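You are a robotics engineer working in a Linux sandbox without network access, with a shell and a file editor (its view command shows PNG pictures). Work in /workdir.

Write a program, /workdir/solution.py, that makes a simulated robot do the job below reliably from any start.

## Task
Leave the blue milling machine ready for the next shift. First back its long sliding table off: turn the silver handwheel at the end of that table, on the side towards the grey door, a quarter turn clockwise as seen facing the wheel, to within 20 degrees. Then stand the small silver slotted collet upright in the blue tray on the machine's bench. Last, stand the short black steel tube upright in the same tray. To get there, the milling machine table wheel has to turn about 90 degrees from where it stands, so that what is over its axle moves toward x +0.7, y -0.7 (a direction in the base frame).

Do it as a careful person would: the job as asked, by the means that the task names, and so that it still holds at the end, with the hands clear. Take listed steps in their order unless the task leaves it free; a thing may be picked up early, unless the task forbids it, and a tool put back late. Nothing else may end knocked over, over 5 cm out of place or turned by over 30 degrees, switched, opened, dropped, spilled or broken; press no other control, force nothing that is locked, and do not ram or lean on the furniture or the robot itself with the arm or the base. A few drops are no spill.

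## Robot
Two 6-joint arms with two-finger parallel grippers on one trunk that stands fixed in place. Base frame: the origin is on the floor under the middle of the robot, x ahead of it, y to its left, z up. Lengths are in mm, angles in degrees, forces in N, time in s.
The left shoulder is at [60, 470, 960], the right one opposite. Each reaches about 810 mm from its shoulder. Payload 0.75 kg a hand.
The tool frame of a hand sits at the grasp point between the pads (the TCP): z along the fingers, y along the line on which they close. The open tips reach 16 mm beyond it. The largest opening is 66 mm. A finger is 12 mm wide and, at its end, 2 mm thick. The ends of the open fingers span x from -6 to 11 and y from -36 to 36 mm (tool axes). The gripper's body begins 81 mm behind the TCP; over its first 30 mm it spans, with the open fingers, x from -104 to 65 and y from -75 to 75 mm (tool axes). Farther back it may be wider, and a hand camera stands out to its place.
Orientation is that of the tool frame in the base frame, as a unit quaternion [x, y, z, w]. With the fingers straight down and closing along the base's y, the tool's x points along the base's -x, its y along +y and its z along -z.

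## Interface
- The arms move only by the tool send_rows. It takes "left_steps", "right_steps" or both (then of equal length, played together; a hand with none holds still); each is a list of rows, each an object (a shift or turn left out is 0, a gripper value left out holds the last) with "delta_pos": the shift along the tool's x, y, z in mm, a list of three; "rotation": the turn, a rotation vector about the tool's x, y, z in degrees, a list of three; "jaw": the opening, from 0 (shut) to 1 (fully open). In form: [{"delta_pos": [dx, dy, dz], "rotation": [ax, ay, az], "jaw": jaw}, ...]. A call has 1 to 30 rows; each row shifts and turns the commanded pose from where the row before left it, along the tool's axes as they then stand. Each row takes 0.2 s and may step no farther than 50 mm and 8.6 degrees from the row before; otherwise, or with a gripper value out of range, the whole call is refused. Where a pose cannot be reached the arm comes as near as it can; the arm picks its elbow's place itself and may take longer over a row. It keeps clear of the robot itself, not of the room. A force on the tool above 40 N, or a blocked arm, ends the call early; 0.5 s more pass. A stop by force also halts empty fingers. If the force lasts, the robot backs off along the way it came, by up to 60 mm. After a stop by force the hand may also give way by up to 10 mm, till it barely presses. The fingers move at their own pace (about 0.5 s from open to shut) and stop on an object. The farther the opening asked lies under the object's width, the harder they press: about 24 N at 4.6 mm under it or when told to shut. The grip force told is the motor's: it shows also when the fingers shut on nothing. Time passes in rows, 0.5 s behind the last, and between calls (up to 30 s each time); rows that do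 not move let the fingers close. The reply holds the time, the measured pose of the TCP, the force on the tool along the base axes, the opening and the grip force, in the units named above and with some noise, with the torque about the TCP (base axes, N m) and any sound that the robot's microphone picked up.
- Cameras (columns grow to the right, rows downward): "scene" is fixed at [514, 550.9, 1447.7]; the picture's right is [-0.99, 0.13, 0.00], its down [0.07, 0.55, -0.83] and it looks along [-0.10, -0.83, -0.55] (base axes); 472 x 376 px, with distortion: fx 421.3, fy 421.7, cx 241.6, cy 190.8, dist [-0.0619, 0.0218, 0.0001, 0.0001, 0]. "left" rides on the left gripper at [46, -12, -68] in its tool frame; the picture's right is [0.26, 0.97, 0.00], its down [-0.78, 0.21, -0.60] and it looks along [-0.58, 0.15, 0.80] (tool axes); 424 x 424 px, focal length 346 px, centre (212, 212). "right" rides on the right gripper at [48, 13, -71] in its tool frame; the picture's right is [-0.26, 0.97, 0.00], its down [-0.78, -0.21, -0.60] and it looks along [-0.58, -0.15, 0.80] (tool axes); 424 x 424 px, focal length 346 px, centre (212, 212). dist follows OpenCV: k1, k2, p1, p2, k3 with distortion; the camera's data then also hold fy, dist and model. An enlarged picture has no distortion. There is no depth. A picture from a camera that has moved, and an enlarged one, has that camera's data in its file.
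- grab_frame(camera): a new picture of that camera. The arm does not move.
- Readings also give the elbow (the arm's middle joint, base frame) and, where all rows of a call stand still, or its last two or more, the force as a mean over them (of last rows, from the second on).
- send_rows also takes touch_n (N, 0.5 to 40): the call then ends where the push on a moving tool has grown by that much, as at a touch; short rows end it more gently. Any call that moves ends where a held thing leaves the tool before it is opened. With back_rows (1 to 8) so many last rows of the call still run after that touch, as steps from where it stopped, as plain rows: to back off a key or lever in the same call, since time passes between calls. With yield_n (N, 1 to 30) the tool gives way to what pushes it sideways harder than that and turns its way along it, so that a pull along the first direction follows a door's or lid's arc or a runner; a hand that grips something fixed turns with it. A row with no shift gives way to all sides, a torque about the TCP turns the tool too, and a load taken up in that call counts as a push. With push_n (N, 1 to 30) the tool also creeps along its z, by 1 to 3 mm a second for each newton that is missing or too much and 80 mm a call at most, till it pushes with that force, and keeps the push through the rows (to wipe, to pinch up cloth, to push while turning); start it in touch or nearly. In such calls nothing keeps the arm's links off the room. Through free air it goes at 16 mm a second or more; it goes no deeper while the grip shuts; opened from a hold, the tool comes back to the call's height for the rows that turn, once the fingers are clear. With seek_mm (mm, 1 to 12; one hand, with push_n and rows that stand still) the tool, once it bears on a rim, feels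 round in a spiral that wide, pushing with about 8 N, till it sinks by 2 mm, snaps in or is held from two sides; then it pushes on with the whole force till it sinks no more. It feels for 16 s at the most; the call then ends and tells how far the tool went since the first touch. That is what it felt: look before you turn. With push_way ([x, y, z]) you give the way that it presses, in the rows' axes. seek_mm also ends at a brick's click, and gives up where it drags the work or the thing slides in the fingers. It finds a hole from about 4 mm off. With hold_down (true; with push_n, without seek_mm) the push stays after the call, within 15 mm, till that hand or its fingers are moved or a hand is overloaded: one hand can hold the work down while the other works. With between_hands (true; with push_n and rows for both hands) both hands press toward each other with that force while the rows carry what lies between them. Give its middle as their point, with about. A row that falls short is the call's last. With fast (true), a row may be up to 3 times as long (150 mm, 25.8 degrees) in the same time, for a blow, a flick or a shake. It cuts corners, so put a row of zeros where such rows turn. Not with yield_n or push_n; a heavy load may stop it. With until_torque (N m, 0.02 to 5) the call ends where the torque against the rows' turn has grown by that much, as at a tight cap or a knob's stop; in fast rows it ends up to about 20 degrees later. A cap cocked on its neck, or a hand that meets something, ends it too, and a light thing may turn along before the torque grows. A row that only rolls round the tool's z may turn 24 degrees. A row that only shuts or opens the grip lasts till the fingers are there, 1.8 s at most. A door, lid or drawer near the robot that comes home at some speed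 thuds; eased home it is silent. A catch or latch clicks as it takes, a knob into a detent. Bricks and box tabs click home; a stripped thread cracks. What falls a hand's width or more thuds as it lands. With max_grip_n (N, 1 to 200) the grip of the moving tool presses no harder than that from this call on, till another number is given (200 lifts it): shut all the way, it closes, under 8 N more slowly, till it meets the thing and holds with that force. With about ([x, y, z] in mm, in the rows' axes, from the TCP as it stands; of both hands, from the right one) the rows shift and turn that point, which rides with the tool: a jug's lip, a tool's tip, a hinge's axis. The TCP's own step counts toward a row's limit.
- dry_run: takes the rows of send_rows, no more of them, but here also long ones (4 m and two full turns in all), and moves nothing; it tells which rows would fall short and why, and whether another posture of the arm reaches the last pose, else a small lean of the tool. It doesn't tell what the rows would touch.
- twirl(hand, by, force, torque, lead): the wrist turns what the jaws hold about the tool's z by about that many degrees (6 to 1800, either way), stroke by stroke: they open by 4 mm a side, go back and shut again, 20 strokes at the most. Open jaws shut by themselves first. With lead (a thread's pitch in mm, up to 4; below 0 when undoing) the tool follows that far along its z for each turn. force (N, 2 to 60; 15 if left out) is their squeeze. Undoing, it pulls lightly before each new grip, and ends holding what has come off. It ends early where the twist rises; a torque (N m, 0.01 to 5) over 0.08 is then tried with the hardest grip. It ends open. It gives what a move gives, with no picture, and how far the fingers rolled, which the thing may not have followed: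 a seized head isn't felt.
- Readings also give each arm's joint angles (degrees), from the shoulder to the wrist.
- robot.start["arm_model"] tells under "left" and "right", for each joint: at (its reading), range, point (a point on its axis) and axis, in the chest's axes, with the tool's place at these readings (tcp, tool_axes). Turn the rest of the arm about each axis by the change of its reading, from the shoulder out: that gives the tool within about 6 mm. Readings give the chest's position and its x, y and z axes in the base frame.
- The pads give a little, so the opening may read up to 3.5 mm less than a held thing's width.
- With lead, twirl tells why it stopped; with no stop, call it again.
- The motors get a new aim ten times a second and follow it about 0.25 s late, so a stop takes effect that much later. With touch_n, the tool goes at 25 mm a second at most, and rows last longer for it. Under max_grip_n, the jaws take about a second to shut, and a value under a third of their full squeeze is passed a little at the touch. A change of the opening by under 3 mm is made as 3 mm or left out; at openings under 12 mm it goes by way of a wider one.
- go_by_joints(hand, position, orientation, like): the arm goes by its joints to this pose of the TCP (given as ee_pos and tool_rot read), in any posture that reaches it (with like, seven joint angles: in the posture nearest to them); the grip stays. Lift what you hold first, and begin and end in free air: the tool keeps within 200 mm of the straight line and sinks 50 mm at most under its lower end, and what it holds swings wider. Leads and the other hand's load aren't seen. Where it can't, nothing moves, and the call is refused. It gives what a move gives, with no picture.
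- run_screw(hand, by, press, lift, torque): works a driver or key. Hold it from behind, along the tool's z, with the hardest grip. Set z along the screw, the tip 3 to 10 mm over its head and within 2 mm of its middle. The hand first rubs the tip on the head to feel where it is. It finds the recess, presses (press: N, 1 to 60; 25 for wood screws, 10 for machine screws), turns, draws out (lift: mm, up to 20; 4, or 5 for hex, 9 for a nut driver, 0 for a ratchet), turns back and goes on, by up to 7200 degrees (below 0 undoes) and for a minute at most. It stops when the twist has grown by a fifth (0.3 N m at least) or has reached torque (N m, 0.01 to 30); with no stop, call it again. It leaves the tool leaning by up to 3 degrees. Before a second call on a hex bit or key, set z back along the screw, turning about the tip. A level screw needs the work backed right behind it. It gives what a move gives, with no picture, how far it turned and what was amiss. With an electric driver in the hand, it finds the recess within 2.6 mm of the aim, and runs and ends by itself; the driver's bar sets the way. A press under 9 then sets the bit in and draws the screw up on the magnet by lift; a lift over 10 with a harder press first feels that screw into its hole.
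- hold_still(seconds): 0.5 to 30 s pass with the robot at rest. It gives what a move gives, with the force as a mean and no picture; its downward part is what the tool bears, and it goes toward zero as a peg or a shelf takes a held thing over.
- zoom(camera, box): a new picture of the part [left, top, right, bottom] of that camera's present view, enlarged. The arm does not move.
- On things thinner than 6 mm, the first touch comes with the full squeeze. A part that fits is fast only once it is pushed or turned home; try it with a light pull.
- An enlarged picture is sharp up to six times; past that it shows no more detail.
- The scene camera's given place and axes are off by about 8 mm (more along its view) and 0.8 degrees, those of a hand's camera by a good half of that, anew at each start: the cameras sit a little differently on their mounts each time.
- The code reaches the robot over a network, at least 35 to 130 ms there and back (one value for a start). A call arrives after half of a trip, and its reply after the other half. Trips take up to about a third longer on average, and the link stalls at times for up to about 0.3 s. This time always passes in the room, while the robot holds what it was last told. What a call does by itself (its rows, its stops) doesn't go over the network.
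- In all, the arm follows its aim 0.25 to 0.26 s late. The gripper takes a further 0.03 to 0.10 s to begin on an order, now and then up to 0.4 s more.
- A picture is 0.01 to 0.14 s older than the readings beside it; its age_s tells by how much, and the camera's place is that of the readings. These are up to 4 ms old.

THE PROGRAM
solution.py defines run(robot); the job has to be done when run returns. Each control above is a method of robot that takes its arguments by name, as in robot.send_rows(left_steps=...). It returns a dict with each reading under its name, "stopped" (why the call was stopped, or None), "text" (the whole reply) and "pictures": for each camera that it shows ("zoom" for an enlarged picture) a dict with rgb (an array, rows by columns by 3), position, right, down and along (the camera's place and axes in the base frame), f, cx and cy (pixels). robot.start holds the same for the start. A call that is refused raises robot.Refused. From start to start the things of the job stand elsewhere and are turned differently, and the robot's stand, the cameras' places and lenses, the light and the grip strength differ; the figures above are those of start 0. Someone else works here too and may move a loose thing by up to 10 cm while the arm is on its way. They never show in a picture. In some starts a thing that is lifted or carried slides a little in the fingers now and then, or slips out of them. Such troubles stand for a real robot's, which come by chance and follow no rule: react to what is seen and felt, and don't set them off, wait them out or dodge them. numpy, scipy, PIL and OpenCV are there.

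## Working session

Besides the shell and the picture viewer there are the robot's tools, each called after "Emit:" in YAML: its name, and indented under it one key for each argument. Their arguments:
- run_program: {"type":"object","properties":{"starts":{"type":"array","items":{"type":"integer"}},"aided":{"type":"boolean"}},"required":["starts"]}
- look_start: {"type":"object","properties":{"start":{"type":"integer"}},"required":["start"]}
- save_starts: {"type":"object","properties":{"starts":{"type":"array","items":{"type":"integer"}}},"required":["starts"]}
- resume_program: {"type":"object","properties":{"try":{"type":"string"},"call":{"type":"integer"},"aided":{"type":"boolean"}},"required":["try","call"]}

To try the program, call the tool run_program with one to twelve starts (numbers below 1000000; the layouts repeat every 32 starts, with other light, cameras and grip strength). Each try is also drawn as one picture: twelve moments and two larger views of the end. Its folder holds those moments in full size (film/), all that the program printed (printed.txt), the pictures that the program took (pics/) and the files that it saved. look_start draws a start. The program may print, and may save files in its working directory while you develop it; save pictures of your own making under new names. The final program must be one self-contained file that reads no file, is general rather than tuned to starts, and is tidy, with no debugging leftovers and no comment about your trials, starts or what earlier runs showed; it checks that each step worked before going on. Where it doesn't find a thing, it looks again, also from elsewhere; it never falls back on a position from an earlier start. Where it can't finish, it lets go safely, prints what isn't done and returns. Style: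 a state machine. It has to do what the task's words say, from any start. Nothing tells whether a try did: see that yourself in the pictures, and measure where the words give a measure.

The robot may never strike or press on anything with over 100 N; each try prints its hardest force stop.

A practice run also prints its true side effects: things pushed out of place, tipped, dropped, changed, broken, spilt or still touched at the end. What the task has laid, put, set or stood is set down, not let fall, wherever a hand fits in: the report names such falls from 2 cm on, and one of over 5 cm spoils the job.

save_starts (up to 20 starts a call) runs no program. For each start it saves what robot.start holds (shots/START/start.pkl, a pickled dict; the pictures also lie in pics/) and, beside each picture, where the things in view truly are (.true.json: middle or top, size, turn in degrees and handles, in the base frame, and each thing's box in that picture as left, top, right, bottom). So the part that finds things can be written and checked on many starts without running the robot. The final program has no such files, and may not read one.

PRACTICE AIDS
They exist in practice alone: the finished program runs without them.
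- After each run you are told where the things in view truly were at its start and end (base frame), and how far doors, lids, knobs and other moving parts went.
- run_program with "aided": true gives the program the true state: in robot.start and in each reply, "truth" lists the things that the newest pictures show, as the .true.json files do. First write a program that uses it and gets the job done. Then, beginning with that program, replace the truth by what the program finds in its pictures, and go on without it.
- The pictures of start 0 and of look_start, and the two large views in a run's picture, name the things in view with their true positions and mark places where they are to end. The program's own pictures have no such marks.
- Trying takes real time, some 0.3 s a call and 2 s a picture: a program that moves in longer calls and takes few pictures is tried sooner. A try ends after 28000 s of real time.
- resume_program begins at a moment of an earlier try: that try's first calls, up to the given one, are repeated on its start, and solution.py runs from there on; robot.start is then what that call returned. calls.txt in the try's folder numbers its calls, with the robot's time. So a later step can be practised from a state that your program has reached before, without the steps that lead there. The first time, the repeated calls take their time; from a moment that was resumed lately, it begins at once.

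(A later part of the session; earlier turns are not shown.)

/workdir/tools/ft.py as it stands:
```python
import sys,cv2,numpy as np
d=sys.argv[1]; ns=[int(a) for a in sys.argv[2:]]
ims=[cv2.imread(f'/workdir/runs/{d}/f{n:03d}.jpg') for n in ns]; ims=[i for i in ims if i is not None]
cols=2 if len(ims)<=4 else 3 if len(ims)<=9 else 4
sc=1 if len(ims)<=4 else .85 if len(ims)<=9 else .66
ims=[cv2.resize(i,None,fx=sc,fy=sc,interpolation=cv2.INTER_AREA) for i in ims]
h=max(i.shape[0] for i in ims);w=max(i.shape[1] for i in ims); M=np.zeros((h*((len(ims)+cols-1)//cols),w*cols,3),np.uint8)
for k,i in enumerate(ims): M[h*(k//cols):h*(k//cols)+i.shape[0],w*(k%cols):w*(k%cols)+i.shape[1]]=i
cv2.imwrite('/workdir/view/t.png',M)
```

View /workdir/view/t.png

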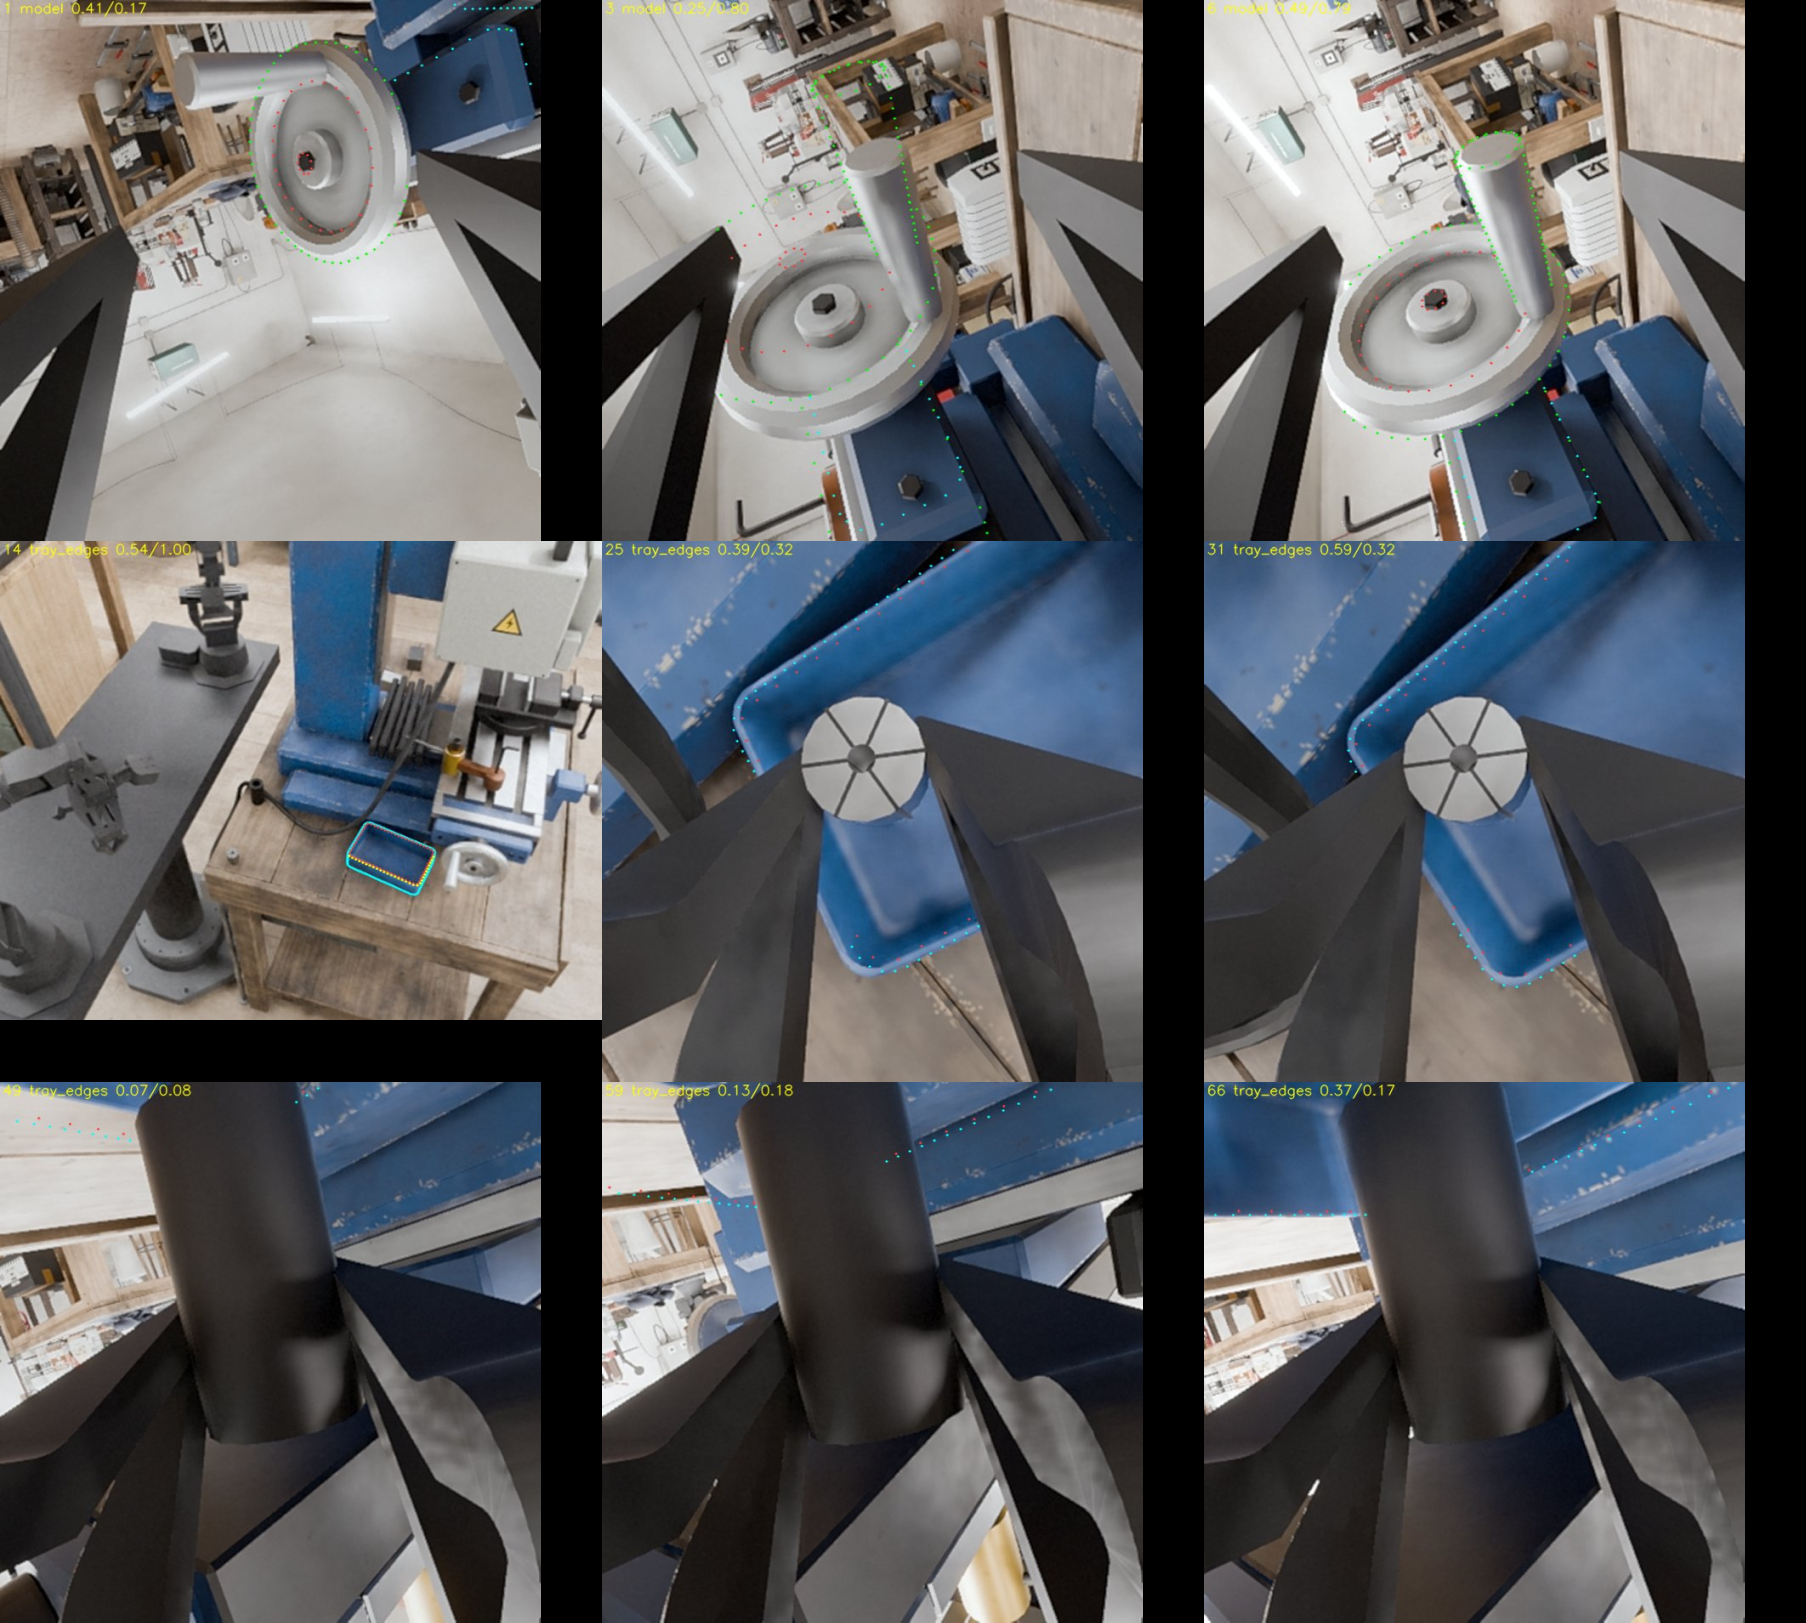

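```bash
cd /workdir/runs/014_start22; cat printed.txt; n=$(grep -n '^SURVEY' log.txt | head -1 | cut -d: -f1); tail -n +$n log.txt | sed -n 1,135p | cut -c1-200
```

```text
GRASP: the collet is not where it was
CARRY: the collet has left the fingers
APPROACH: the collet cannot be taken as planned
  stop: 273.5 stopped in row 5 (right hand): the force on the tool passed its limit  [23. 20. 26.  2. 50.  4.]
GRASP: the right hand stays 17 mm from its aim
APPROACH: the collet cannot be taken as planned
GRASP: the right hand stays 9 mm from its aim
  stop: 430.2 stopped in row 3 (right hand): the force on the tool passed its limit  [22. 22. 29.  3. 46.  4.]
  stop: 432.4 stopped in row 2 (right hand): the force on the tool passed its limit  [22. 22. 29.  3. 47.  4.]
GRASP: the right hand stays 10 mm from its aim
PLAN: no arm can take the collet
PLAN: no arm can take the collet
Not done: ['collet', 'tube']
end: setbacks 9 cpu 157 {'collet': array([ 716., -204.,  867.]), 'tube': array([647., -26., 880.])}
SURVEY cpu 15 err [-0.8 -7.3 -9.4] [ 1.5  0.8 -0.1] mount 0.76
      t 88.9 r 28 at [ 184.4 -646.5 1105.2] q [-55. 107.  99.   2.  96.   1.] lead [-0.5  0.5  0.6  0.1 -0.1 -0.4] F [ 6. -9.  6.] 65.7 0.0 [94.2] 
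    #11 search tray_edges 0.63/1.00 (array([ 707. , -194.6,  850. ]), array([ 0., -0.,  1.]))
    #12 search collet_edges 0.38/1.00 (array([495.7, 113.3, 867.2]), array([ 0., -0.,  1.]))
    #13 search tube_edges 0.46/1.00 (array([653.1, -24.8, 880.6]), array([-0., -0.,  1.]))
    #14 search collet_edges 0.71/1.00 (array([495.4, 112.1, 867.5]), array([-0.,  0.,  1.]))
    #15 search tube_edges 0.21/1.00 (array([485. ,  69.1, 879.9]), array([0., 0., 1.]))
    #16 search tube_edges 0.36/0.70 (array([571.3, -29.9, 865.1]), array([0.7, 0.7, 0. ]))
    #17 track tube_edges 0.37/0.70 at [571.2 -30.  865.2] moved [-0.1 -0.1  0. ] [ 0.7 -0.1 -0.3] hand [0. 0. 0.] [0. 0. 0.]
    #18 search tube_edges 0.52/1.00 (array([654.6, -23.3, 880.4]), array([0., 0., 1.]))
    #19 search tube_edges 0.42/0.72 (array([660.1,  -7.2, 864.9]), array([0.3, 0.9, 0.1]))
    #20 track tube_edges 0.41/0.71 at [660.3  -6.9 864.8] moved [ 0.1  0.4 -0.1] [ 0.8 -0.4 -0.1] hand [0. 0. 0.] [0. 0. 0.]
    #21 search tube_edges 0.26/1.00 (array([380.7, -52.2, 879.7]), array([ 0., -0.,  1.]))
    #22 search tube_edges 0.32/1.00 (array([496.3, -57.9, 865.4]), array([0.7, 0.7, 0. ]))
    #23 track tube_edges 0.34/1.00 at [496.4 -58.  865.7] moved [ 0.1 -0.2  0.3] [ 0.3 -0.9 -0.5] hand [0. 0. 0.] [0. 0. 0.]
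    #24 search tube_edges 0.51/1.00 (array([654.3, -23.8, 880.9]), array([0., 0., 1.]))
    #25 search tube_edges 0.37/0.72 (array([659.9,  -7.4, 865. ]), array([0.3, 0.9, 0.1]))
    #26 track tube_edges 0.38/0.72 at [660.   -7.2 864.9] moved [ 0.1  0.2 -0.1] [ 0.4 -0.  -0.1] hand [0. 0. 0.] [0. 0. 0.]
    #27 search tube_edges 0.24/0.67 (array([600.6,  58.9, 880.1]), array([ 0., -0.,  1.]))
    #28 search tube_edges 0.28/1.00 (array([581.3, 175.5, 865.2]), array([ 0.7,  0.7, -0. ]))
    #29 track tube_edges 0.28/1.00 at [581.3 175.4 865.2] moved [-0.  -0.1  0. ] [0.1 0.2 0. ] hand [0. 0. 0.] [0. 0. 0.]
    #30 search tube_edges 0.54/0.84 (array([654.4, -23.5, 880.1]), array([ 0., -0.,  1.]))
PLAN cpu 25 err [-0.8 -7.3 -9.4] [ 1.5  0.8 -0.1] mount 0.76
  plan 5.8 right lean 50 [[52.9 20.8 34.1  7.4 26.2 -8. ]] [[ 23.3  23.2  38.1 -11.8  25.   16.2]]
APPROACH cpu 26 err [-0.8 -7.3 -9.4] [ 1.5  0.8 -0.1] mount 0.76
      t 107.2 r 30 at [ 524.6 -432.4 1064.9] q [ 5. 69. 69.  1. 72.  1.] lead [-0.3  0.3  0.1  0.6 -1.  -0.3] F [-16.  -2.  -6.] 65.7 0.0 [94.2] 
      t 113.2 r 27 at [433.   42.6 943.5] q [54. 38. 46.  1. 52.  1.] lead [ 0.1  0.4 -0.7  0.6 -0.5 -0.3] F [ -9. -13.  -0.] 65.7 0.1 [94.2] 
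    #31 track collet_edges 0.75/1.00 at [492.2 111.7 867. ] moved [-3.3 -0.9  0. ] [0.  0.  0.5] hand [1.7 0.5 5.6] [ 0.3  0.4 -0.5]
GRASP cpu 27 err [ -4.8  -8.3 -13.5] [1.2 0.8 0.6] mount 0.76
      t 115.9 r 7 at [462.5  62.7 918.8] q [ 53.  37.  59.  10.  18. -12.] lead [-0.1  0.5  0.   1.7 -0.5 -1.2] F [3. 5. 6.] 65.7 0.2 [94.2] 
      t 117.3 r 3 at [462.9  62.3 918. ] q [ 53.  37.  59.  10.  18. -12.] lead [-0.   0.5 -0.   1.4 -0.4 -0.9] F [1. 2. 4.] 45.6 0.2 [94.2] 
    #32 track collet_edges 0.27/1.00 at [490.8 116.9 867. ] moved [-1.4  5.2  0. ] [ 0.   0.  46.6] hand [  1.6  -5.9 -10.8] [-4.8  1.8 -0.9]
  SETBACK the collet is not where it was
RECOVER cpu 27 err [ -4.8  -8.3 -13.5] [1.2 0.8 0.6] mount 0.76
      t 120.3 r 9 at [434.9  20.9 949.4] q [ 52.  49.  73.  11.  17. -13.] lead [-0.1  2.6 -0.1  2.  -0.2 -1.6] F [13. 16. -2.] 45.6 0.1 [94.2] 
      t 121.6 r 3 at [435.   22.  956.9] q [ 52.  50.  73.  11.  17. -13.] lead [-0.2  2.6 -1.1  2.1  0.3 -1.9] F [-3. -0. -9.] 45.6 0.1 [94.2] 
      t 123.0 r 3 at [435.9  22.2 958.8] q [ 52.  50.  73.  11.  17. -13.] lead [-0.1  2.6 -0.7  2.6 -0.2 -2. ] F [-2. -2. -9.] 65.7 0.0 [94.2] 
SURVEY cpu 27 err [ -4.8  -8.3 -13.5] [1.2 0.8 0.6] mount 0.76
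      t 129.6 r 30 at [ 462.7 -535.  1072.8] q [-10.  84.  88.   6.  64.  -6.] lead [-0.3  1.7  1.   0.5 -0.4 -0. ] F [14. -2.  2.] 65.7 0.0 [94.2] 
      t 134.9 r 23 at [ 184.5 -646.6 1110.8] q [-55. 108.  99.   2.  96.  -1.] lead [-0.   0.5  0.5 -0.1  0.   0.3] F [ 7. -8.  6.] 65.7 0.2 [94.2] 
    #33 search tray_edges 0.63/1.00 (array([ 703.6, -195.6,  850. ]), array([ 0., -0.,  1.]))
    #34 search collet_edges 0.43/1.00 (array([489.7,  45. , 867.1]), array([-0., -0.,  1.]))
    #35 search tube_edges 0.41/1.00 (array([650.1, -26.3, 880.7]), array([-0., -0.,  1.]))
    #36 search collet_edges 0.78/1.00 (array([489.5,  43.3, 867.7]), array([0., 0., 1.]))
    #37 search tube_edges 0.30/0.91 (array([377.5, -53.7, 879.7]), array([0., 0., 1.]))
    #38 search tube_edges 0.34/1.00 (array([492.8, -59. , 865.3]), array([ 0.7,  0.7, -0. ]))
    #39 track tube_edges 0.35/1.00 at [492.7 -59.3 865.6] moved [-0.1 -0.3  0.3] [-0.7 -0.2  0.3] hand [0. 0. 0.] [0. 0. 0.]
    #40 search tube_edges 0.52/1.00 (array([651.2, -24.4, 880.5]), array([0., 0., 1.]))
    #41 search tube_edges 0.44/0.72 (array([656.8,  -8.2, 864.9]), array([0.3, 0.9, 0.1]))
    #42 track tube_edges 0.45/0.71 at [656.9  -7.9 864.8] moved [ 0.1  0.4 -0.1] [ 0.6 -0.6 -0.1] hand [0. 0. 0.] [0. 0. 0.]
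    #43 search tube_edges 0.27/1.00 (array([377.5, -53.1, 879.7]), array([ 0., -0.,  1.]))
    #44 search tube_edges 0.34/1.00 (array([492.8, -59.1, 865.5]), array([0.7, 0.7, 0. ]))
    #45 track tube_edges 0.34/1.00 at [492.9 -59.2 865.8] moved [ 0.1 -0.2  0.3] [ 0.  -0.8 -0.3] hand [0. 0. 0.] [0. 0. 0.]
    #46 search tube_edges 0.52/1.00 (array([650.9, -24.9, 881. ]), array([0., 0., 1.]))
    #47 search tube_edges 0.46/0.48 (array([671.9, -10.4, 864.9]), array([-0.9,  0.3, -0. ]))
    #48 track tube_edges 0.47/0.48 at [671.9 -10.4 864.9] moved [-0. -0. -0.] [-0.2 -0.  -0.2] hand [0. 0. 0.] [0. 0. 0.]
    #49 search tube_edges 0.23/0.77 (array([596.6,  54.6, 879.9]), array([-0.,  0.,  1.]))
    #50 search tube_edges 0.32/0.62 (array([587.2,  82. , 864.6]), array([-0.2,  1. , -0. ]))
    #51 track tube_edges 0.32/0.62 at [587.3  82.1 864.4] moved [ 0.1  0.  -0.1] [-0.3  0.  -0.2] hand [0. 0. 0.] [0. 0. 0.]
    #52 search tube_edges 0.54/0.84 (array([651.2, -24.3, 880. ]), array([ 0., -0.,  1.]))
PLAN cpu 37 err [ -4.8  -8.3 -13.5] [1.2 0.8 0.6] mount 0.76
  plan 4.3 right lean 45 [[ 45.6  31.1  53.   37.6  30.9 -51.5]] [[22.6 24.3 38.8 -8.5 30.1 12.1]]
APPROACH cpu 38 err [ -4.8  -8.3 -13.5] [1.2 0.8 0.6] mount 0.76
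      t 153.2 r 30 at [ 520.1 -380.4 1068. ] q [  9.  67.  66.   8.  78. -18.] lead [-0.1  0.1 -0.5  1.  -0.5 -0.5] F [-16.  -3.  -7.] 65.7 0.1 [94.2] 
      t 157.8 r 20 at [449.  -20.7 964.7] q [ 47.  41.  46.  11.  67. -28.] lead [-0.   0.9 -0.2  1.  -0.9 -0.4] F [-17. -18.  -3.] 65.7 0.1 [94.2] 
    #53 track collet_edges 0.79/1.00 at [487.7  46.8 867. ] moved [-1.9  2.8  0. ] [ 0.   0.  -0.4] hand [ 0.8 -1.1 -0.2] [-1.1  0.4 -0.4]
GRASP cpu 39 err [ -3.9  -9.4 -13.6] [1.3 1.9 0.9] mount 0.76
      t 161.0 r 9 at [477.9  -4.8 921. ] q [ 41.  41.  64.  46.  37. -67.] lead [-0.   2.6  0.5  2.1 -0.5 -1.4] F [16. 13. -1.] 65.7 0.1 [94.2] 
      t 162.4 r 3 at [478.1  -4.6 922. ] q [ 41.  42.  64.  47.  37. -68.] lead [ 0.1  2.6  0.4  1.3 -0.4 -0.5] F [14. 11. -2.] 45.6 0.1 [94.2] 
    #54 track collet_edges 0.80/1.00 at [489.2  48.5 867. ] moved [1.5 1.7 0. ] [ 0.  0. -1.] hand [-1.8 -2.  -4.2] [-0.7 -0.2  0.4]
      t 164.7 r 6 at [486.9  23.2 905.1] q [ 43.  35.  56.  44.  37. -64.] lead [ 0.2  0.7 -0.3  1.7 -0.4 -0.9] F [-15. -15.   2.] 45.6 0.1 [94.2] 
      t 165.8 r 2 at [483.6  26.  903.8] q [ 43.  35.  56.  46.  37. -65.] lead [ 0.1  0.7  0.6  2.1  0.1 -1.3] F [3. 3. 5.] 45.6 0.0 [94.2] 
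    #55 track collet_edges 0.81/1.00 at [489.2  48.8 867. ] moved [-0.   0.3  0. ] [0.  0.  0.1] hand [ 0.1 -1.2 -1. ] [ 0.4 -0.1 -0. ]
      t 167.9 r 5 at [489.9  46.4 879.1] q [ 44.  29.  48.  43.  37. -61.] lead [ 0.3  0.6 -0.6  0.8  0.2 -0. ] F [-19. -18.   2.] 45.6 0.0 [94.2] 
    #56 track collet_edges 0.73/1.00 at [489.2  49.1 867. ] moved [0.  0.3 0. ] [ 0.   0.  -0.8] hand [-0.2 -1.   0.2] [ 0.7 -0.5  0.1]
      t 169.3 r 2 at [489.4  46.7 878.3] q [ 45.  28.  46.  41.  38. -58.] lead [ 0.3  0.7 -0.6  1.4  0.1 -0.4] F [-14. -15.   2.] 45.6 0.1 [94.2] 
      t 170.7 r 3 at [488.9  46.8 878.2] q [ 45.  28.  46.  40.  38. -58.] lead [ 0.2  0.6 -0.6  1.7  0.  -0.7] F [-19. -18.   1.] 16.2 32.0 [94.2] 
      t 172.7 r 7 at [486.7  46.8 910.2] q [ 45.  30.  44.  36.  43. -52.] lead [ 0.2  3.3 -0.8  1.   0.1 -0.3] F [-3. -4. -9.] 16.2 32.3 [94.2] 
      t 173.9 r 3 at [488.3  47.9 918.1] q [ 45.  31.  43.  36.  44. -52.] lead [ 0.   3.7 -0.1  1.1 -0.5 -0.4] F [ -4.  -2. -11.] 16.2 31.8 [94.2] 
CARRY cpu 40 err [  2.8  -8.5 -13.5] [1.5 1.4 0.1] mount 0.76
    #57 track collet_edges 0.79/0.57 at [489.1  49.6 907.2] moved [-0.  -0.7  0.3] [-2.7  1.9  1. ] hand [ 0. -0. -0.] [0. 0. 0.]
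      t 180.1 r 25 at [ 723.1 -200.1  944.7] q [24. 24. 28. -9. 38. 12.] lead [-0.1  1.2  0.7  0.6 -1.1  0.1] F [-18.  -8.  -2.] 15.9 31.1 [94.2] 
  SETBACK the collet has left the fingers
RECOVER cpu 41 err [  2.8  -8.5 -13.5] [1.5 1.4 0.1] mount 0.76
      t 181.1 r 2 at [ 721.9 -199.1  943.8] q [24. 24. 28. -8. 38. 11.] lead [ 0.1  2.3  0.7  0.3 -0.8  0.3] F [-10.  -4.  -5.] 15.9 30.8 [94.2] 
      t 182.9 r 3 at [ 721.9 -199.1  943.8] q [24. 24. 28. -8. 38. 11.] lead [ 0.1  2.3  0.7  0.5 -0.9  0.2] F [-1. -1.  0.] 32.1 0.1 [94.2] 
      t 185.3 r 9 at [ 674.3 -211.8  990.6] q [ 25.  40.  49. -10.  33.  13.] lead [ 0.2  3.   0.9  0.4 -1.2  0.4] F [27. 12.  2.] 32.1 0.0 [94.2] 
      t 186.8 r 3 at [ 673.5 -211.7  990.3] q [ 25.  41.  49. -10.  33.  14.] lead [ 0.1  2.9  0.7  0.6 -1.2  0. ] F [18.  7. -1.] 66.0 0.1 [94.2] 
SURVEY cpu 41 err [  2.8  -8.5 -13.5] [1.5 1.4 0.1] mount 0.76
      t 193.4 r 30 at [ 305.8 -621.3 1109.1] q [-32.  98.  92.   3.  85.   1.] lead [-0.8  1.1  0.5  0.4  0.3 -0.4] F [10. -7.  6.] 66.0 0.0 [94.2] 
      t 196.0 r 10 at [ 186.  -642.8 1108.1] q [-54. 108. 100.   3.  94.   2.] lead [-0.5  0.5  0.6  0.2  0.2 -0.3] F [ 8. -7.  7.] 66.0 0.1 [94.2] 
    #58 search tray_edges 0.57/1.00 (array([ 709., -189.,  850.]), array([ 0., -0.,  1.]))
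    #59 search collet_edges 0.28/0.66 (array([664.1,   3.8, 866.9]), array([-0.,  0.,  1.]))
    #60 search tube_edges 0.42/1.00 (array([649.4, -20.9, 880.6]), array([-0., -0.,  1.]))
    #61 search collet_edges 0.00/0.00 
    #62 search collet_edges 0.38/0.79 (array([611.9,   9.7, 862.1]), array([-0.2,  1. , -0. ]))
    #63 track collet_edges 0.49/0.75 at [614.3  11.7 862.5] moved [2.4 2.  0.4] [-21.1  44.5   3.1] hand [-0.  0.  0.] [0. 0. 0.]
    #64 search tube_edges 0.19/0.88 (array([597.3,  63.4, 879.9]), array([-0.,  0.,  1.]))
    #65 search tube_edges 0.30/1.00 (array([567.5, -25.9, 865.2]), array([0.7, 0.7, 0. ]))
    #66 track tube_edges 0.30/1.00 at [567.4 -25.9 865.2] moved [-0. -0. -0.] [ 0.7 -0.2 -0.3] hand [-0.  0.  0.] [0. 0. 0.]
    #67 search collet_edges 0.28/0.75 (array([656.2,  10.2, 867. ]), array([ 0., -0.,  1.]))
    #68 search collet_edges 0.38/1.00 (array([614.6,  12.6, 861.9]), array([-0.5,  0.9, -0. ]))
    #69 track collet_edges 0.41/1.00 at [615.   12.5 861.9] moved [ 0.3 -0.  -0. ] [-24.8  44.4  -1. ] hand [-0.  0.  0.] [0. 0. 0.]
    #70 search tube_edges 0.51/1.00 (array([650.9, -19.2, 880.5]), array([0., 0., 1.]))
    #71 search tube_edges 0.41/0.72 (array([656.5,  -3.1, 865. ]), array([0.3, 0.9, 0.1]))
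    #72 track tube_edges 0.41/0.72 at [656.7  -2.8 864.9] moved [ 0.1  0.3 -0.1] [ 0.7 -0.6 -0.2] hand [-0.  0.  0.] [0. 0. 0.]
    #73 search collet_edges 0.21/0.64 (array([597.4,  76.2, 867. ]), array([-0., -0.,  1.]))
    #74 search collet_edges 0.38/1.00 (array([601.3,  38.9, 862. ]), array([-0.3,  1. , -0. ]))
    #75 track collet_edges 0.33/1.00 at [601.4  38.9 862. ] moved [ 0.1 -0.  -0. ] [-1.4  1.9  0.1] hand [-0.  0.  0.] [0. 0. 0.]
    #76 search tube_edges 0.27/1.00 (array([377.1, -48.7, 879.8]), array([0., 0., 1.]))
    #77 search tube_edges 0.34/1.00 (array([492.7, -53.7, 865.4]), array([0.7, 0.7, 0. ]))
    #78 track tube_edges 0.35/1.00 at [492.8 -53.8 865.7] moved [ 0.1 -0.2  0.3] [ 0.5 -1.2 -0.7] hand [-0.  0.  0.] [0. 0. 0.]
    #79 search collet_edges 0.28/0.67 (array([656.6,  11.6, 867. ]), array([ 0., -0.,  1.]))
    #80 search collet_edges 0.41/1.00 (array([614.7,  12.2, 862.1]), array([-0.5,  0.9, -0. ]))
    #81 track collet_edges 0.43/1.00 at [614.8  12.3 862.1] moved [0.1 0.1 0. ] [-25.   44.5  -0.4] hand [-0.  0.  0.] [0. 0. 0.]
    #82 search tube_edges 0.55/1.00 (array([650.6, -19.7, 880.9]), array([0., 0., 1.]))
    #83 search collet_edges 0.00/0.00 
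    #84 search collet_edges 0.34/0.90 (array([553.8, 152. , 862.1]), array([-0.5,  0.8,  0. ]))
    #85 track collet_edges 0.39/0.89 at [552.9 153.3 862.4] moved [-0.9  1.3  0.3] [-12.   19.8   1.8] hand [-0.  0.  0.] [0. 0. 0.]
    #86 search collet_edges 0.19/0.83 (array([632.6,   2.5, 867. ]), array([0., 0., 1.]))
    #87 search collet_edges 0.37/0.49 (array([595.9,  56.5, 862.1]), array([-0.5,  0.9, -0. ]))
    #88 track collet_edges 0.38/0.56 at [593.9  55.  861.7] moved [-2.  -1.5 -0.4] [-13.2  33.1  -4.6] hand [-0.  0.  0.] [0. 0. 0.]
    #89 search collet_edges 0.21/0.72 (array([695. , -86.8, 867.1]), array([0., 0., 1.]))
    #90 search collet_edges 0.31/0.85 (array([627. ,   9.6, 861.9]), array([ 0.8, -0.5,  0. ]))
    #91 track collet_edges 0.29/0.84 at [627.    9.7 861.8] moved [-0.   0.1 -0.1] [ 0.1 -0.2 -0.3] hand [-0.  0.  0.] [0. 0. 0.]
    #92 search collet_edges 0.00/0.00 
    #93 search collet_edges 0.28/0.65 (array([627.2,  13.1, 862.4]), array([ 0.8, -0.7, -0. ]))
    #94 track collet_edges 0.30/0.66 at [627.4  13.2 862.4] moved [0.2 0.1 0. ] [10.6 -6.3 -1.2] hand [-0.  0.  0.] [0. 0. 0.]
    #95 search collet_edges 0.19/1.00 (array([ 719.8, -205.1,  867. ]), array([-0.,  0.,  1.]))
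    #96 search collet_edges 0.39/0.47 (array([712.1, -87.5, 862.2]), array([-0.5,  0.9, -0. ]))
    #97 track collet_edges 0.41/0.45 at [712.8 -87.  862.3] moved [0.7 0.4 0.1] [-20.6  30.7   1.2] hand [-0.  0.  0.] [0. 0. 0.]
    #98 search collet_edges 0.23/1.00 (array([ 714.6, -207. ,  866.9]), array([-0., -0.,  1.]))
    #99 search collet_edges 0.37/0.56 (array([717.8, -79.4, 862.1]), array([-0.7,  0.7, -0. ]))
    #100 track collet_edges 0.38/0.52 at [718.2 -79.4 862.1] moved [0.4 0.  0. ] [-26.6  26.2  -0.9] hand [-0.  0.  0.] [0. 0. 0.]
    #101 search collet_edges 0.24/0.59 (array([ 771.6, -144.1,  866.9]), array([ 0., -0.,  1.]))
```

```bash
cd /workdir; python tools/ft.py 014_start22 18 30 32 54 55 56 57 98 63; cd runs/014_start22; n=$(grep -n '#101 search' log.txt | head -1 | cut -d: -f1); tail -n +$n log.txt | grep -v 'search\|hand \[-*0\. ' | sed -n 1,75p | cut -c1-200
```

```text
PLAN cpu 67 err [  2.8  -8.5 -13.5] [1.5 1.4 0.1] mount 0.76
  plan 23.2 right lean 36 [[23.4 18.6 24.9 -0.5 46.   6.1]] [[  27.7   20.3   31.7  -20.6   32.7 -154. ]]
APPROACH cpu 67 err [  2.8  -8.5 -13.5] [1.5 1.4 0.1] mount 0.76
      t 230.6 r 30 at [ 582.  -457.9 1032.7] q [ 2. 61. 65.  1. 62.  1.] lead [-0.1  0.3  0.2  0.7 -1.  -0.5] F [-19.  -1.  -6.] 66.0 0.0 [94.2] 
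      t 234.0 r 14 at [ 628.4 -222.6  949.3] q [24. 41. 51. -0. 49.  0.] lead [ 0.1  0.7  0.   1.  -0.9 -0.4] F [-22.  -9.  -2.] 66.0 0.1 [94.2] 
    #106 track collet_edges 0.66/0.83 at [ 713.8 -201.9  866.7] moved [-4.3 -5.6  0. ] [0.2 1.7 0.4] hand [1.4 1.8 1.7] [ 0.8 -1.6  0.5]
  SETBACK the collet cannot be taken as planned
RECOVER cpu 68 err [  0.2  -7.4 -13.9] [ 1.2 -0.3 -0.3] mount 0.76
SURVEY cpu 68 err [  0.2  -7.4 -13.9] [ 1.2 -0.3 -0.3] mount 0.76
      t 241.4 r 30 at [ 350.4 -653.4 1094.7] q [-32.  88.  85.   2.  82.   2.] lead [-0.6  1.2  0.4  0.6  0.3 -0.4] F [12. -7.  5.] 66.0 0.1 [94.2] 
      t 244.8 r 14 at [ 184.9 -646.7 1107.1] q [-55. 106.  99.   2.  96.   2.] lead [-0.3  0.9  0.9  0.2 -0.  -0.2] F [ 7. -8.  6.] 66.0 0.0 [94.2] 
PLAN cpu 77 err [  0.2  -7.4 -13.9] [ 1.2 -0.3 -0.3] mount 0.76
  plan 20.4 right lean 36 [[23.  19.6 26.3 -0.1 47.9  5.9]] [[  27.4   22.5   36.5  -22.9   28.4 -151.3]]
APPROACH cpu 78 err [  0.2  -7.4 -13.9] [ 1.2 -0.3 -0.3] mount 0.76
      t 261.3 r 30 at [ 583.7 -448.4 1019.7] q [ 3. 59. 65.  1. 63.  2.] lead [ 0.   0.5  0.1  0.7 -1.  -0.4] F [-18.  -1.  -5.] 66.0 0.0 [94.2] 
      t 264.5 r 13 at [ 621.6 -227.1  944.8] q [24. 42. 53. -0. 50.  1.] lead [ 0.1  0.4 -0.5  0.7 -0.9 -0.2] F [-21.  -9.  -2.] 66.0 0.2 [94.2] 
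    #123 track collet_edges 0.64/0.87 at [ 713.3 -202.2  866.7] moved [-0.4 -0.4  0. ] [0.3 0.4 0.8] hand [0.1 0.1 0. ] [-0.  -0.1 -0.1]
GRASP cpu 78 err [  0.1  -7.3 -13.8] [ 1.3 -0.4 -0.3] mount 0.76
      t 266.9 r 5 at [ 665.3 -223.8  931.7] q [22. 35. 44.  1. 46.  4.] lead [-0.2  0.9  0.6  1.  -1.4 -0.3] F [-24. -10.  -1.] 66.0 0.0 [94.2] 
      t 268.2 r 3 at [ 667.7 -223.1  932.9] q [22. 35. 44.  2. 45.  4.] lead [-0.1  0.9  0.6  0.6 -0.5 -0. ] F [8. 4. 5.] 45.9 0.1 [94.2] 
    #124 track collet_edges 0.71/1.00 at [ 714.2 -202.3  866.7] moved [ 0.9 -0.1  0. ] [ 0.1  0.4 -0.1] hand [-1.   0.1  0.6] [0.1 0.1 0.1]
      t 270.6 r 6 at [ 682.9 -214.2  899.3] q [23. 27. 35.  1. 47.  4.] lead [ 0.1  0.6 -0.2  0.8 -0.1 -0.1] F [-31. -12.  -2.] 45.9 0.0 [94.2] 
      t 271.6 r 2 at [ 683.6 -214.2  900.9] q [23. 27. 35.  1. 47.  5.] lead [-0.3  0.6 -0.3  1.1 -0.2 -0.2] F [-30. -12.  -2.] 45.9 0.1 [94.2] 
    #125 track collet_edges 0.68/0.83 at [ 714.1 -202.3  866.7] moved [-0.1  0.   0. ] [0.2 0.3 0.5] hand [ 0.5 -0.2  0.5] [-0.  -0.2 -0.1]
      t 273.5 r 5 at [ 697.7 -206.3  885. ] q [23. 20. 26.  2. 50.  4.] lead [-0.5 -1.7 -3.   1.5  0.7 -1.3] F [13.  6.  6.] 45.9 0.1 [94.2] ['stopped in row 5 (right hand): the force on the tool pass
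      t 274.7 r 3 at [ 699.7 -204.3  892.6] q [22. 20. 25.  3. 50.  2.] lead [-0.3 -1.6 -1.8 -0.   0.1  0.3] F [-35. -12.  -2.] 45.9 0.0 [94.2] 
      t 275.9 r 3 at [ 701.  -203.9  892.6] q [23. 20. 24.  3. 51.  3.] lead [-0.4 -1.9 -1.7 -0.2  0.2  1. ] F [-36. -12.  -0.] 45.9 0.1 [94.1] 
      t 277.2 r 3 at [ 701.4 -204.2  892.3] q [23. 20. 24.  2. 50.  3.] lead [-0.5 -2.5 -2.2 -0.4  0.4  1.5] F [-15.  -3.   4.] 45.9 0.0 [94.1] 
  SETBACK the right hand stays 17 mm from its aim
RECOVER cpu 79 err [ -0.1  -7.1 -15. ] [ 1.3 -0.6 -0.3] mount 0.76
      t 279.6 r 9 at [ 669.8 -225.7  944.1] q [22. 35. 42.  3. 46.  3.] lead [ 0.1  0.7 -0.6  0.1 -0.3 -0.3] F [31. 12.  1.] 45.9 0.0 [94.1] 
      t 281.0 r 3 at [ 669.6 -225.5  944.4] q [22. 35. 42.  3. 46.  3.] lead [ 0.1  0.7 -0.7 -0.1 -0.3 -0.2] F [21.  9. -1.] 66.0 0.2 [94.1] 
SURVEY cpu 79 err [ -0.1  -7.1 -15. ] [ 1.3 -0.6 -0.3] mount 0.76
      t 287.7 r 30 at [ 383.4 -652.1 1094.9] q [-30.  84.  82.   3.  79.   0.] lead [ 1.7  0.4  0.  -1.6  0.1  1.4] F [13. -7.  6.] 66.0 0.0 [94.1] 
      t 291.5 r 16 at [ 178.8 -655.8 1104.9] q [-58. 105.  98.   3.  97.  -1.] lead [ 2.7  0.7  0.4 -1.5 -0.   2.3] F [ 7. -9.  5.] 66.0 0.0 [94.1] 
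PLAN cpu 101 err [ -0.1  -7.1 -15. ] [ 1.3 -0.6 -0.3] mount 0.76
  plan 35.0 right lean 56 [[  25.8   28.3   54.3  -62.2   17.4 -127.5]] [[47.5 32.6 47.5  5.2 45.9 -7.7]]
APPROACH cpu 101 err [ -0.1  -7.1 -15. ] [ 1.3 -0.6 -0.3] mount 0.76
      t 321.1 r 30 at [ 581.1 -470.4 1027.9] q [ 0. 60. 65.  1. 63.  2.] lead [ 1.  -1.6 -1.2 -1.  -0.5  0.6] F [-18.   0.  -4.] 66.0 0.1 [94.1] 
      t 324.5 r 14 at [ 625.9 -222.4  954.9] q [24. 42. 51. -1. 51.  3.] lead [ 0.2 -1.3 -0.6  0.2 -0.8 -0.2] F [-13.  -7.  -0.] 66.0 0.1 [94.1] 
    #159 track collet_edges 0.65/0.92 at [ 713.8 -203.6  866.6] moved [-0.7 -0.2  0. ] [2.1 0.8 0.4] hand [ 0.2  0.  -1.1] [-0.6  0.2 -0. ]
  SETBACK the collet cannot be taken as planned
RECOVER cpu 102 err [  0.3  -7.1 -14. ] [ 1.7 -0.2 -0.5] mount 0.76
SURVEY cpu 102 err [  0.3  -7.1 -14. ] [ 1.7 -0.2 -0.5] mount 0.76
      t 331.9 r 30 at [ 345.9 -659.8 1088.9] q [-34.  87.  86.   3.  83.   1.] lead [ 1.7  0.5  0.2 -1.4  0.1  1.2] F [12. -7.  5.] 66.0 0.1 [94.1] 
      t 335.3 r 14 at [ 179.2 -652.6 1099.1] q [-58. 105.  99.   3.  96.  -1.] lead [ 3.   0.6  0.2 -1.5 -0.1  2.7] F [  6. -10.   5.] 66.0 0.0 [94.1] 
PLAN cpu 129 err [  0.3  -7.1 -14. ] [ 1.7 -0.2 -0.5] mount 0.76
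  plan 18.5 right lean 36 [[23.2 20.1 27.6 -1.9 46.6  6.4]] [[  27.4   22.2   35.9  -23.7   29.  -150.4]]
APPROACH cpu 129 err [  0.3  -7.1 -14. ] [ 1.7 -0.2 -0.5] mount 0.76
      t 370.4 r 30 at [ 578.7 -463.2 1022. ] q [ 1. 60. 66.  2. 63.  1.] lead [ 0.8 -1.5 -1.1 -0.9 -0.5  0.4] F [-18.  -0.  -4.] 66.0 0.0 [94.1] 
      t 373.8 r 14 at [ 621.5 -217.2  952.1] q [25. 42. 52.  0. 50.  3.] lead [ 0.2 -1.3 -0.7  0.4 -0.8 -0.4] F [-22. -10.  -2.] 66.0 0.1 [94.1] 
    #207 track collet_edges 0.66/0.92 at [ 714.5 -203.6  866.6] moved [ 0.3 -0.4  0. ] [0.8 1.3 0.2] hand [-0.1  0.1 -0.2] [-0.2 -0.2  0. ]
GRASP cpu 130 err [  0.4  -7.  -13.9] [ 1.9 -0.4 -0.7] mount 0.76
      t 376.2 r 5 at [ 659.4 -215.6  932.4] q [24. 35. 45.  0. 45.  6.] lead [ 0.1 -1.8 -1.8 -0.1 -0.2  0. ] F [-23.  -9.  -1.] 66.0 0.1 [94.1] 
      t 377.6 r 3 at [ 661.2 -215.6  932.7] q [24. 35. 45.  0. 45.  6.] lead [ 0.2 -1.6 -1.3  0.2 -0.2 -0.4] F [-25. -11.  -2.] 45.9 0.1 [94.1] 
    #208 track collet_edges 0.70/0.97 at [ 715.  -203.7  866.6] moved [ 0.5 -0.2  0. ] [0.6 0.2 0.2] hand [-0.6  0.2  0.6] [-0.  -0.   0.1]
      t 379.9 r 6 at [ 683.5 -212.6  899.8] q [23. 27. 35.  0. 46.  6.] lead [ 0.1 -1.7 -1.8  0.4  0.5 -0.8] F [-30. -12.  -1.] 45.9 0.1 [94.1] 
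    #209 track collet_edges 0.68/0.80 at [ 715.  -203.6  866.6] moved [-0.   0.2  0. ] [-0.   0.3  0.7] hand [ 0.  -0.7  0.9] [-0.1 -0.2 -0.2]
      t 382.0 r 5 at [ 701.9 -206.2  884.5] q [23. 19. 24.  2. 49.  3.] lead [-0.  -3.  -3.   0.3  1.4  0.1] F [-32. -13.   4.] 45.9 0.1 [94.1] 
      t 383.2 r 3 at [ 702.6 -206.   884.6] q [23. 19. 23.  1. 50.  3.] lead [-0.2 -3.2 -2.5  0.5  1.3  0.5] F [-30. -11.   6.] 45.9 0.0 [94.1] 
      t 384.4 r 3 at [ 703.4 -205.1  884.4] q [23. 18. 23.  2. 50.  3.] lead [-0.3 -3.3 -1.8  0.4  1.1  1.1] F [-33. -10.   8.] 46.2 0.9 [94.0] 
      t 385.6 r 3 at [ 703.9 -205.1  884.1] q [23. 18. 23.  2. 50.  3.] lead [-0.4 -3.6  0.2  0.3  0.4  1.6] F [16.  9. 20.] 45.9 0.0 [94.0] 
  SETBACK the right hand stays 9 mm from its aim
RECOVER cpu 131 err [  0.1  -7.3 -15.5] [ 2.1 -0.6 -0.7] mount 0.76
      t 388.2 r 10 at [ 665.1 -221.6  916.1] q [23. 32. 42.  2. 47.  4.] lead [ 0.4  1.  -0.2 -0.1 -0.4  0.1] F [30. 12. -0.] 45.9 0.0 [94.0] 
      t 389.6 r 4 at [ 671.6 -219.   934.3] q [23. 33. 41.  2. 46.  3.] lead [ 0.5  1.1 -0.6 -0.2 -0.5  0.2] F [12.  5. -5.] 45.9 0.0 [94.0] 
      t 391.0 r 3 at [ 672.3 -218.3  936.9] q [23. 33. 40.  2. 47.  3.] lead [ 0.4  1.1 -0.2  0.  -0.7  0.1] F [-5. -2. -8.] 66.0 0.1 [94.0] 
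SURVEY cpu 131 err [  0.1  -7.3 -15.5] [ 2.1 -0.6 -0.7] mount 0.76
      t 397.7 r 30 at [ 394.3 -646.9 1089.3] q [-28.  82.  81.   3.  79.   1.] lead [ 1.3  0.7  0.5 -1.4 -0.3  1. ] F [13. -6.  6.] 66.0 0.1 [94.0] 
      t 401.7 r 17 at [ 177.6 -652.4 1100.6] q [-58. 105.  99.   4.  97.  -1.] lead [ 2.7  0.8  0.3 -1.5 -0.2  2.4] F [  6. -10.   6.] 66.0 0.2 [94.0] 
PLAN cpu 138 err [  0.1  -7.3 -15.5] [ 2.1 -0.6 -0.7] mount 0.76
  plan 18.9 right lean 37 [[23.2 22.  31.8 -2.9 44.3  4.8]] [[  27.3   23.7   39.1  -25.9   27.3 -148.1]]
APPROACH cpu 138 err [  0.1  -7.3 -15.5] [ 2.1 -0.6 -0.7] mount 0.76
      t 416.5 r 30 at [ 575.4 -468.3 1011.7] q [ 0. 59. 67.  3. 63.  1.] lead [ 0.8 -1.5 -1.  -1.  -0.7  0.7] F [-18.  -0.  -4.] 66.0 0.1 [94.0] 
      t 419.9 r 14 at [ 618.8 -225.6  939.3] q [24. 42. 54.  2. 49.  2.] lead [ 0.4 -1.4 -0.8 -0.3 -0.7  0.2] F [-21.  -9.  -2.] 66.0 0.0 [94.0] 
```

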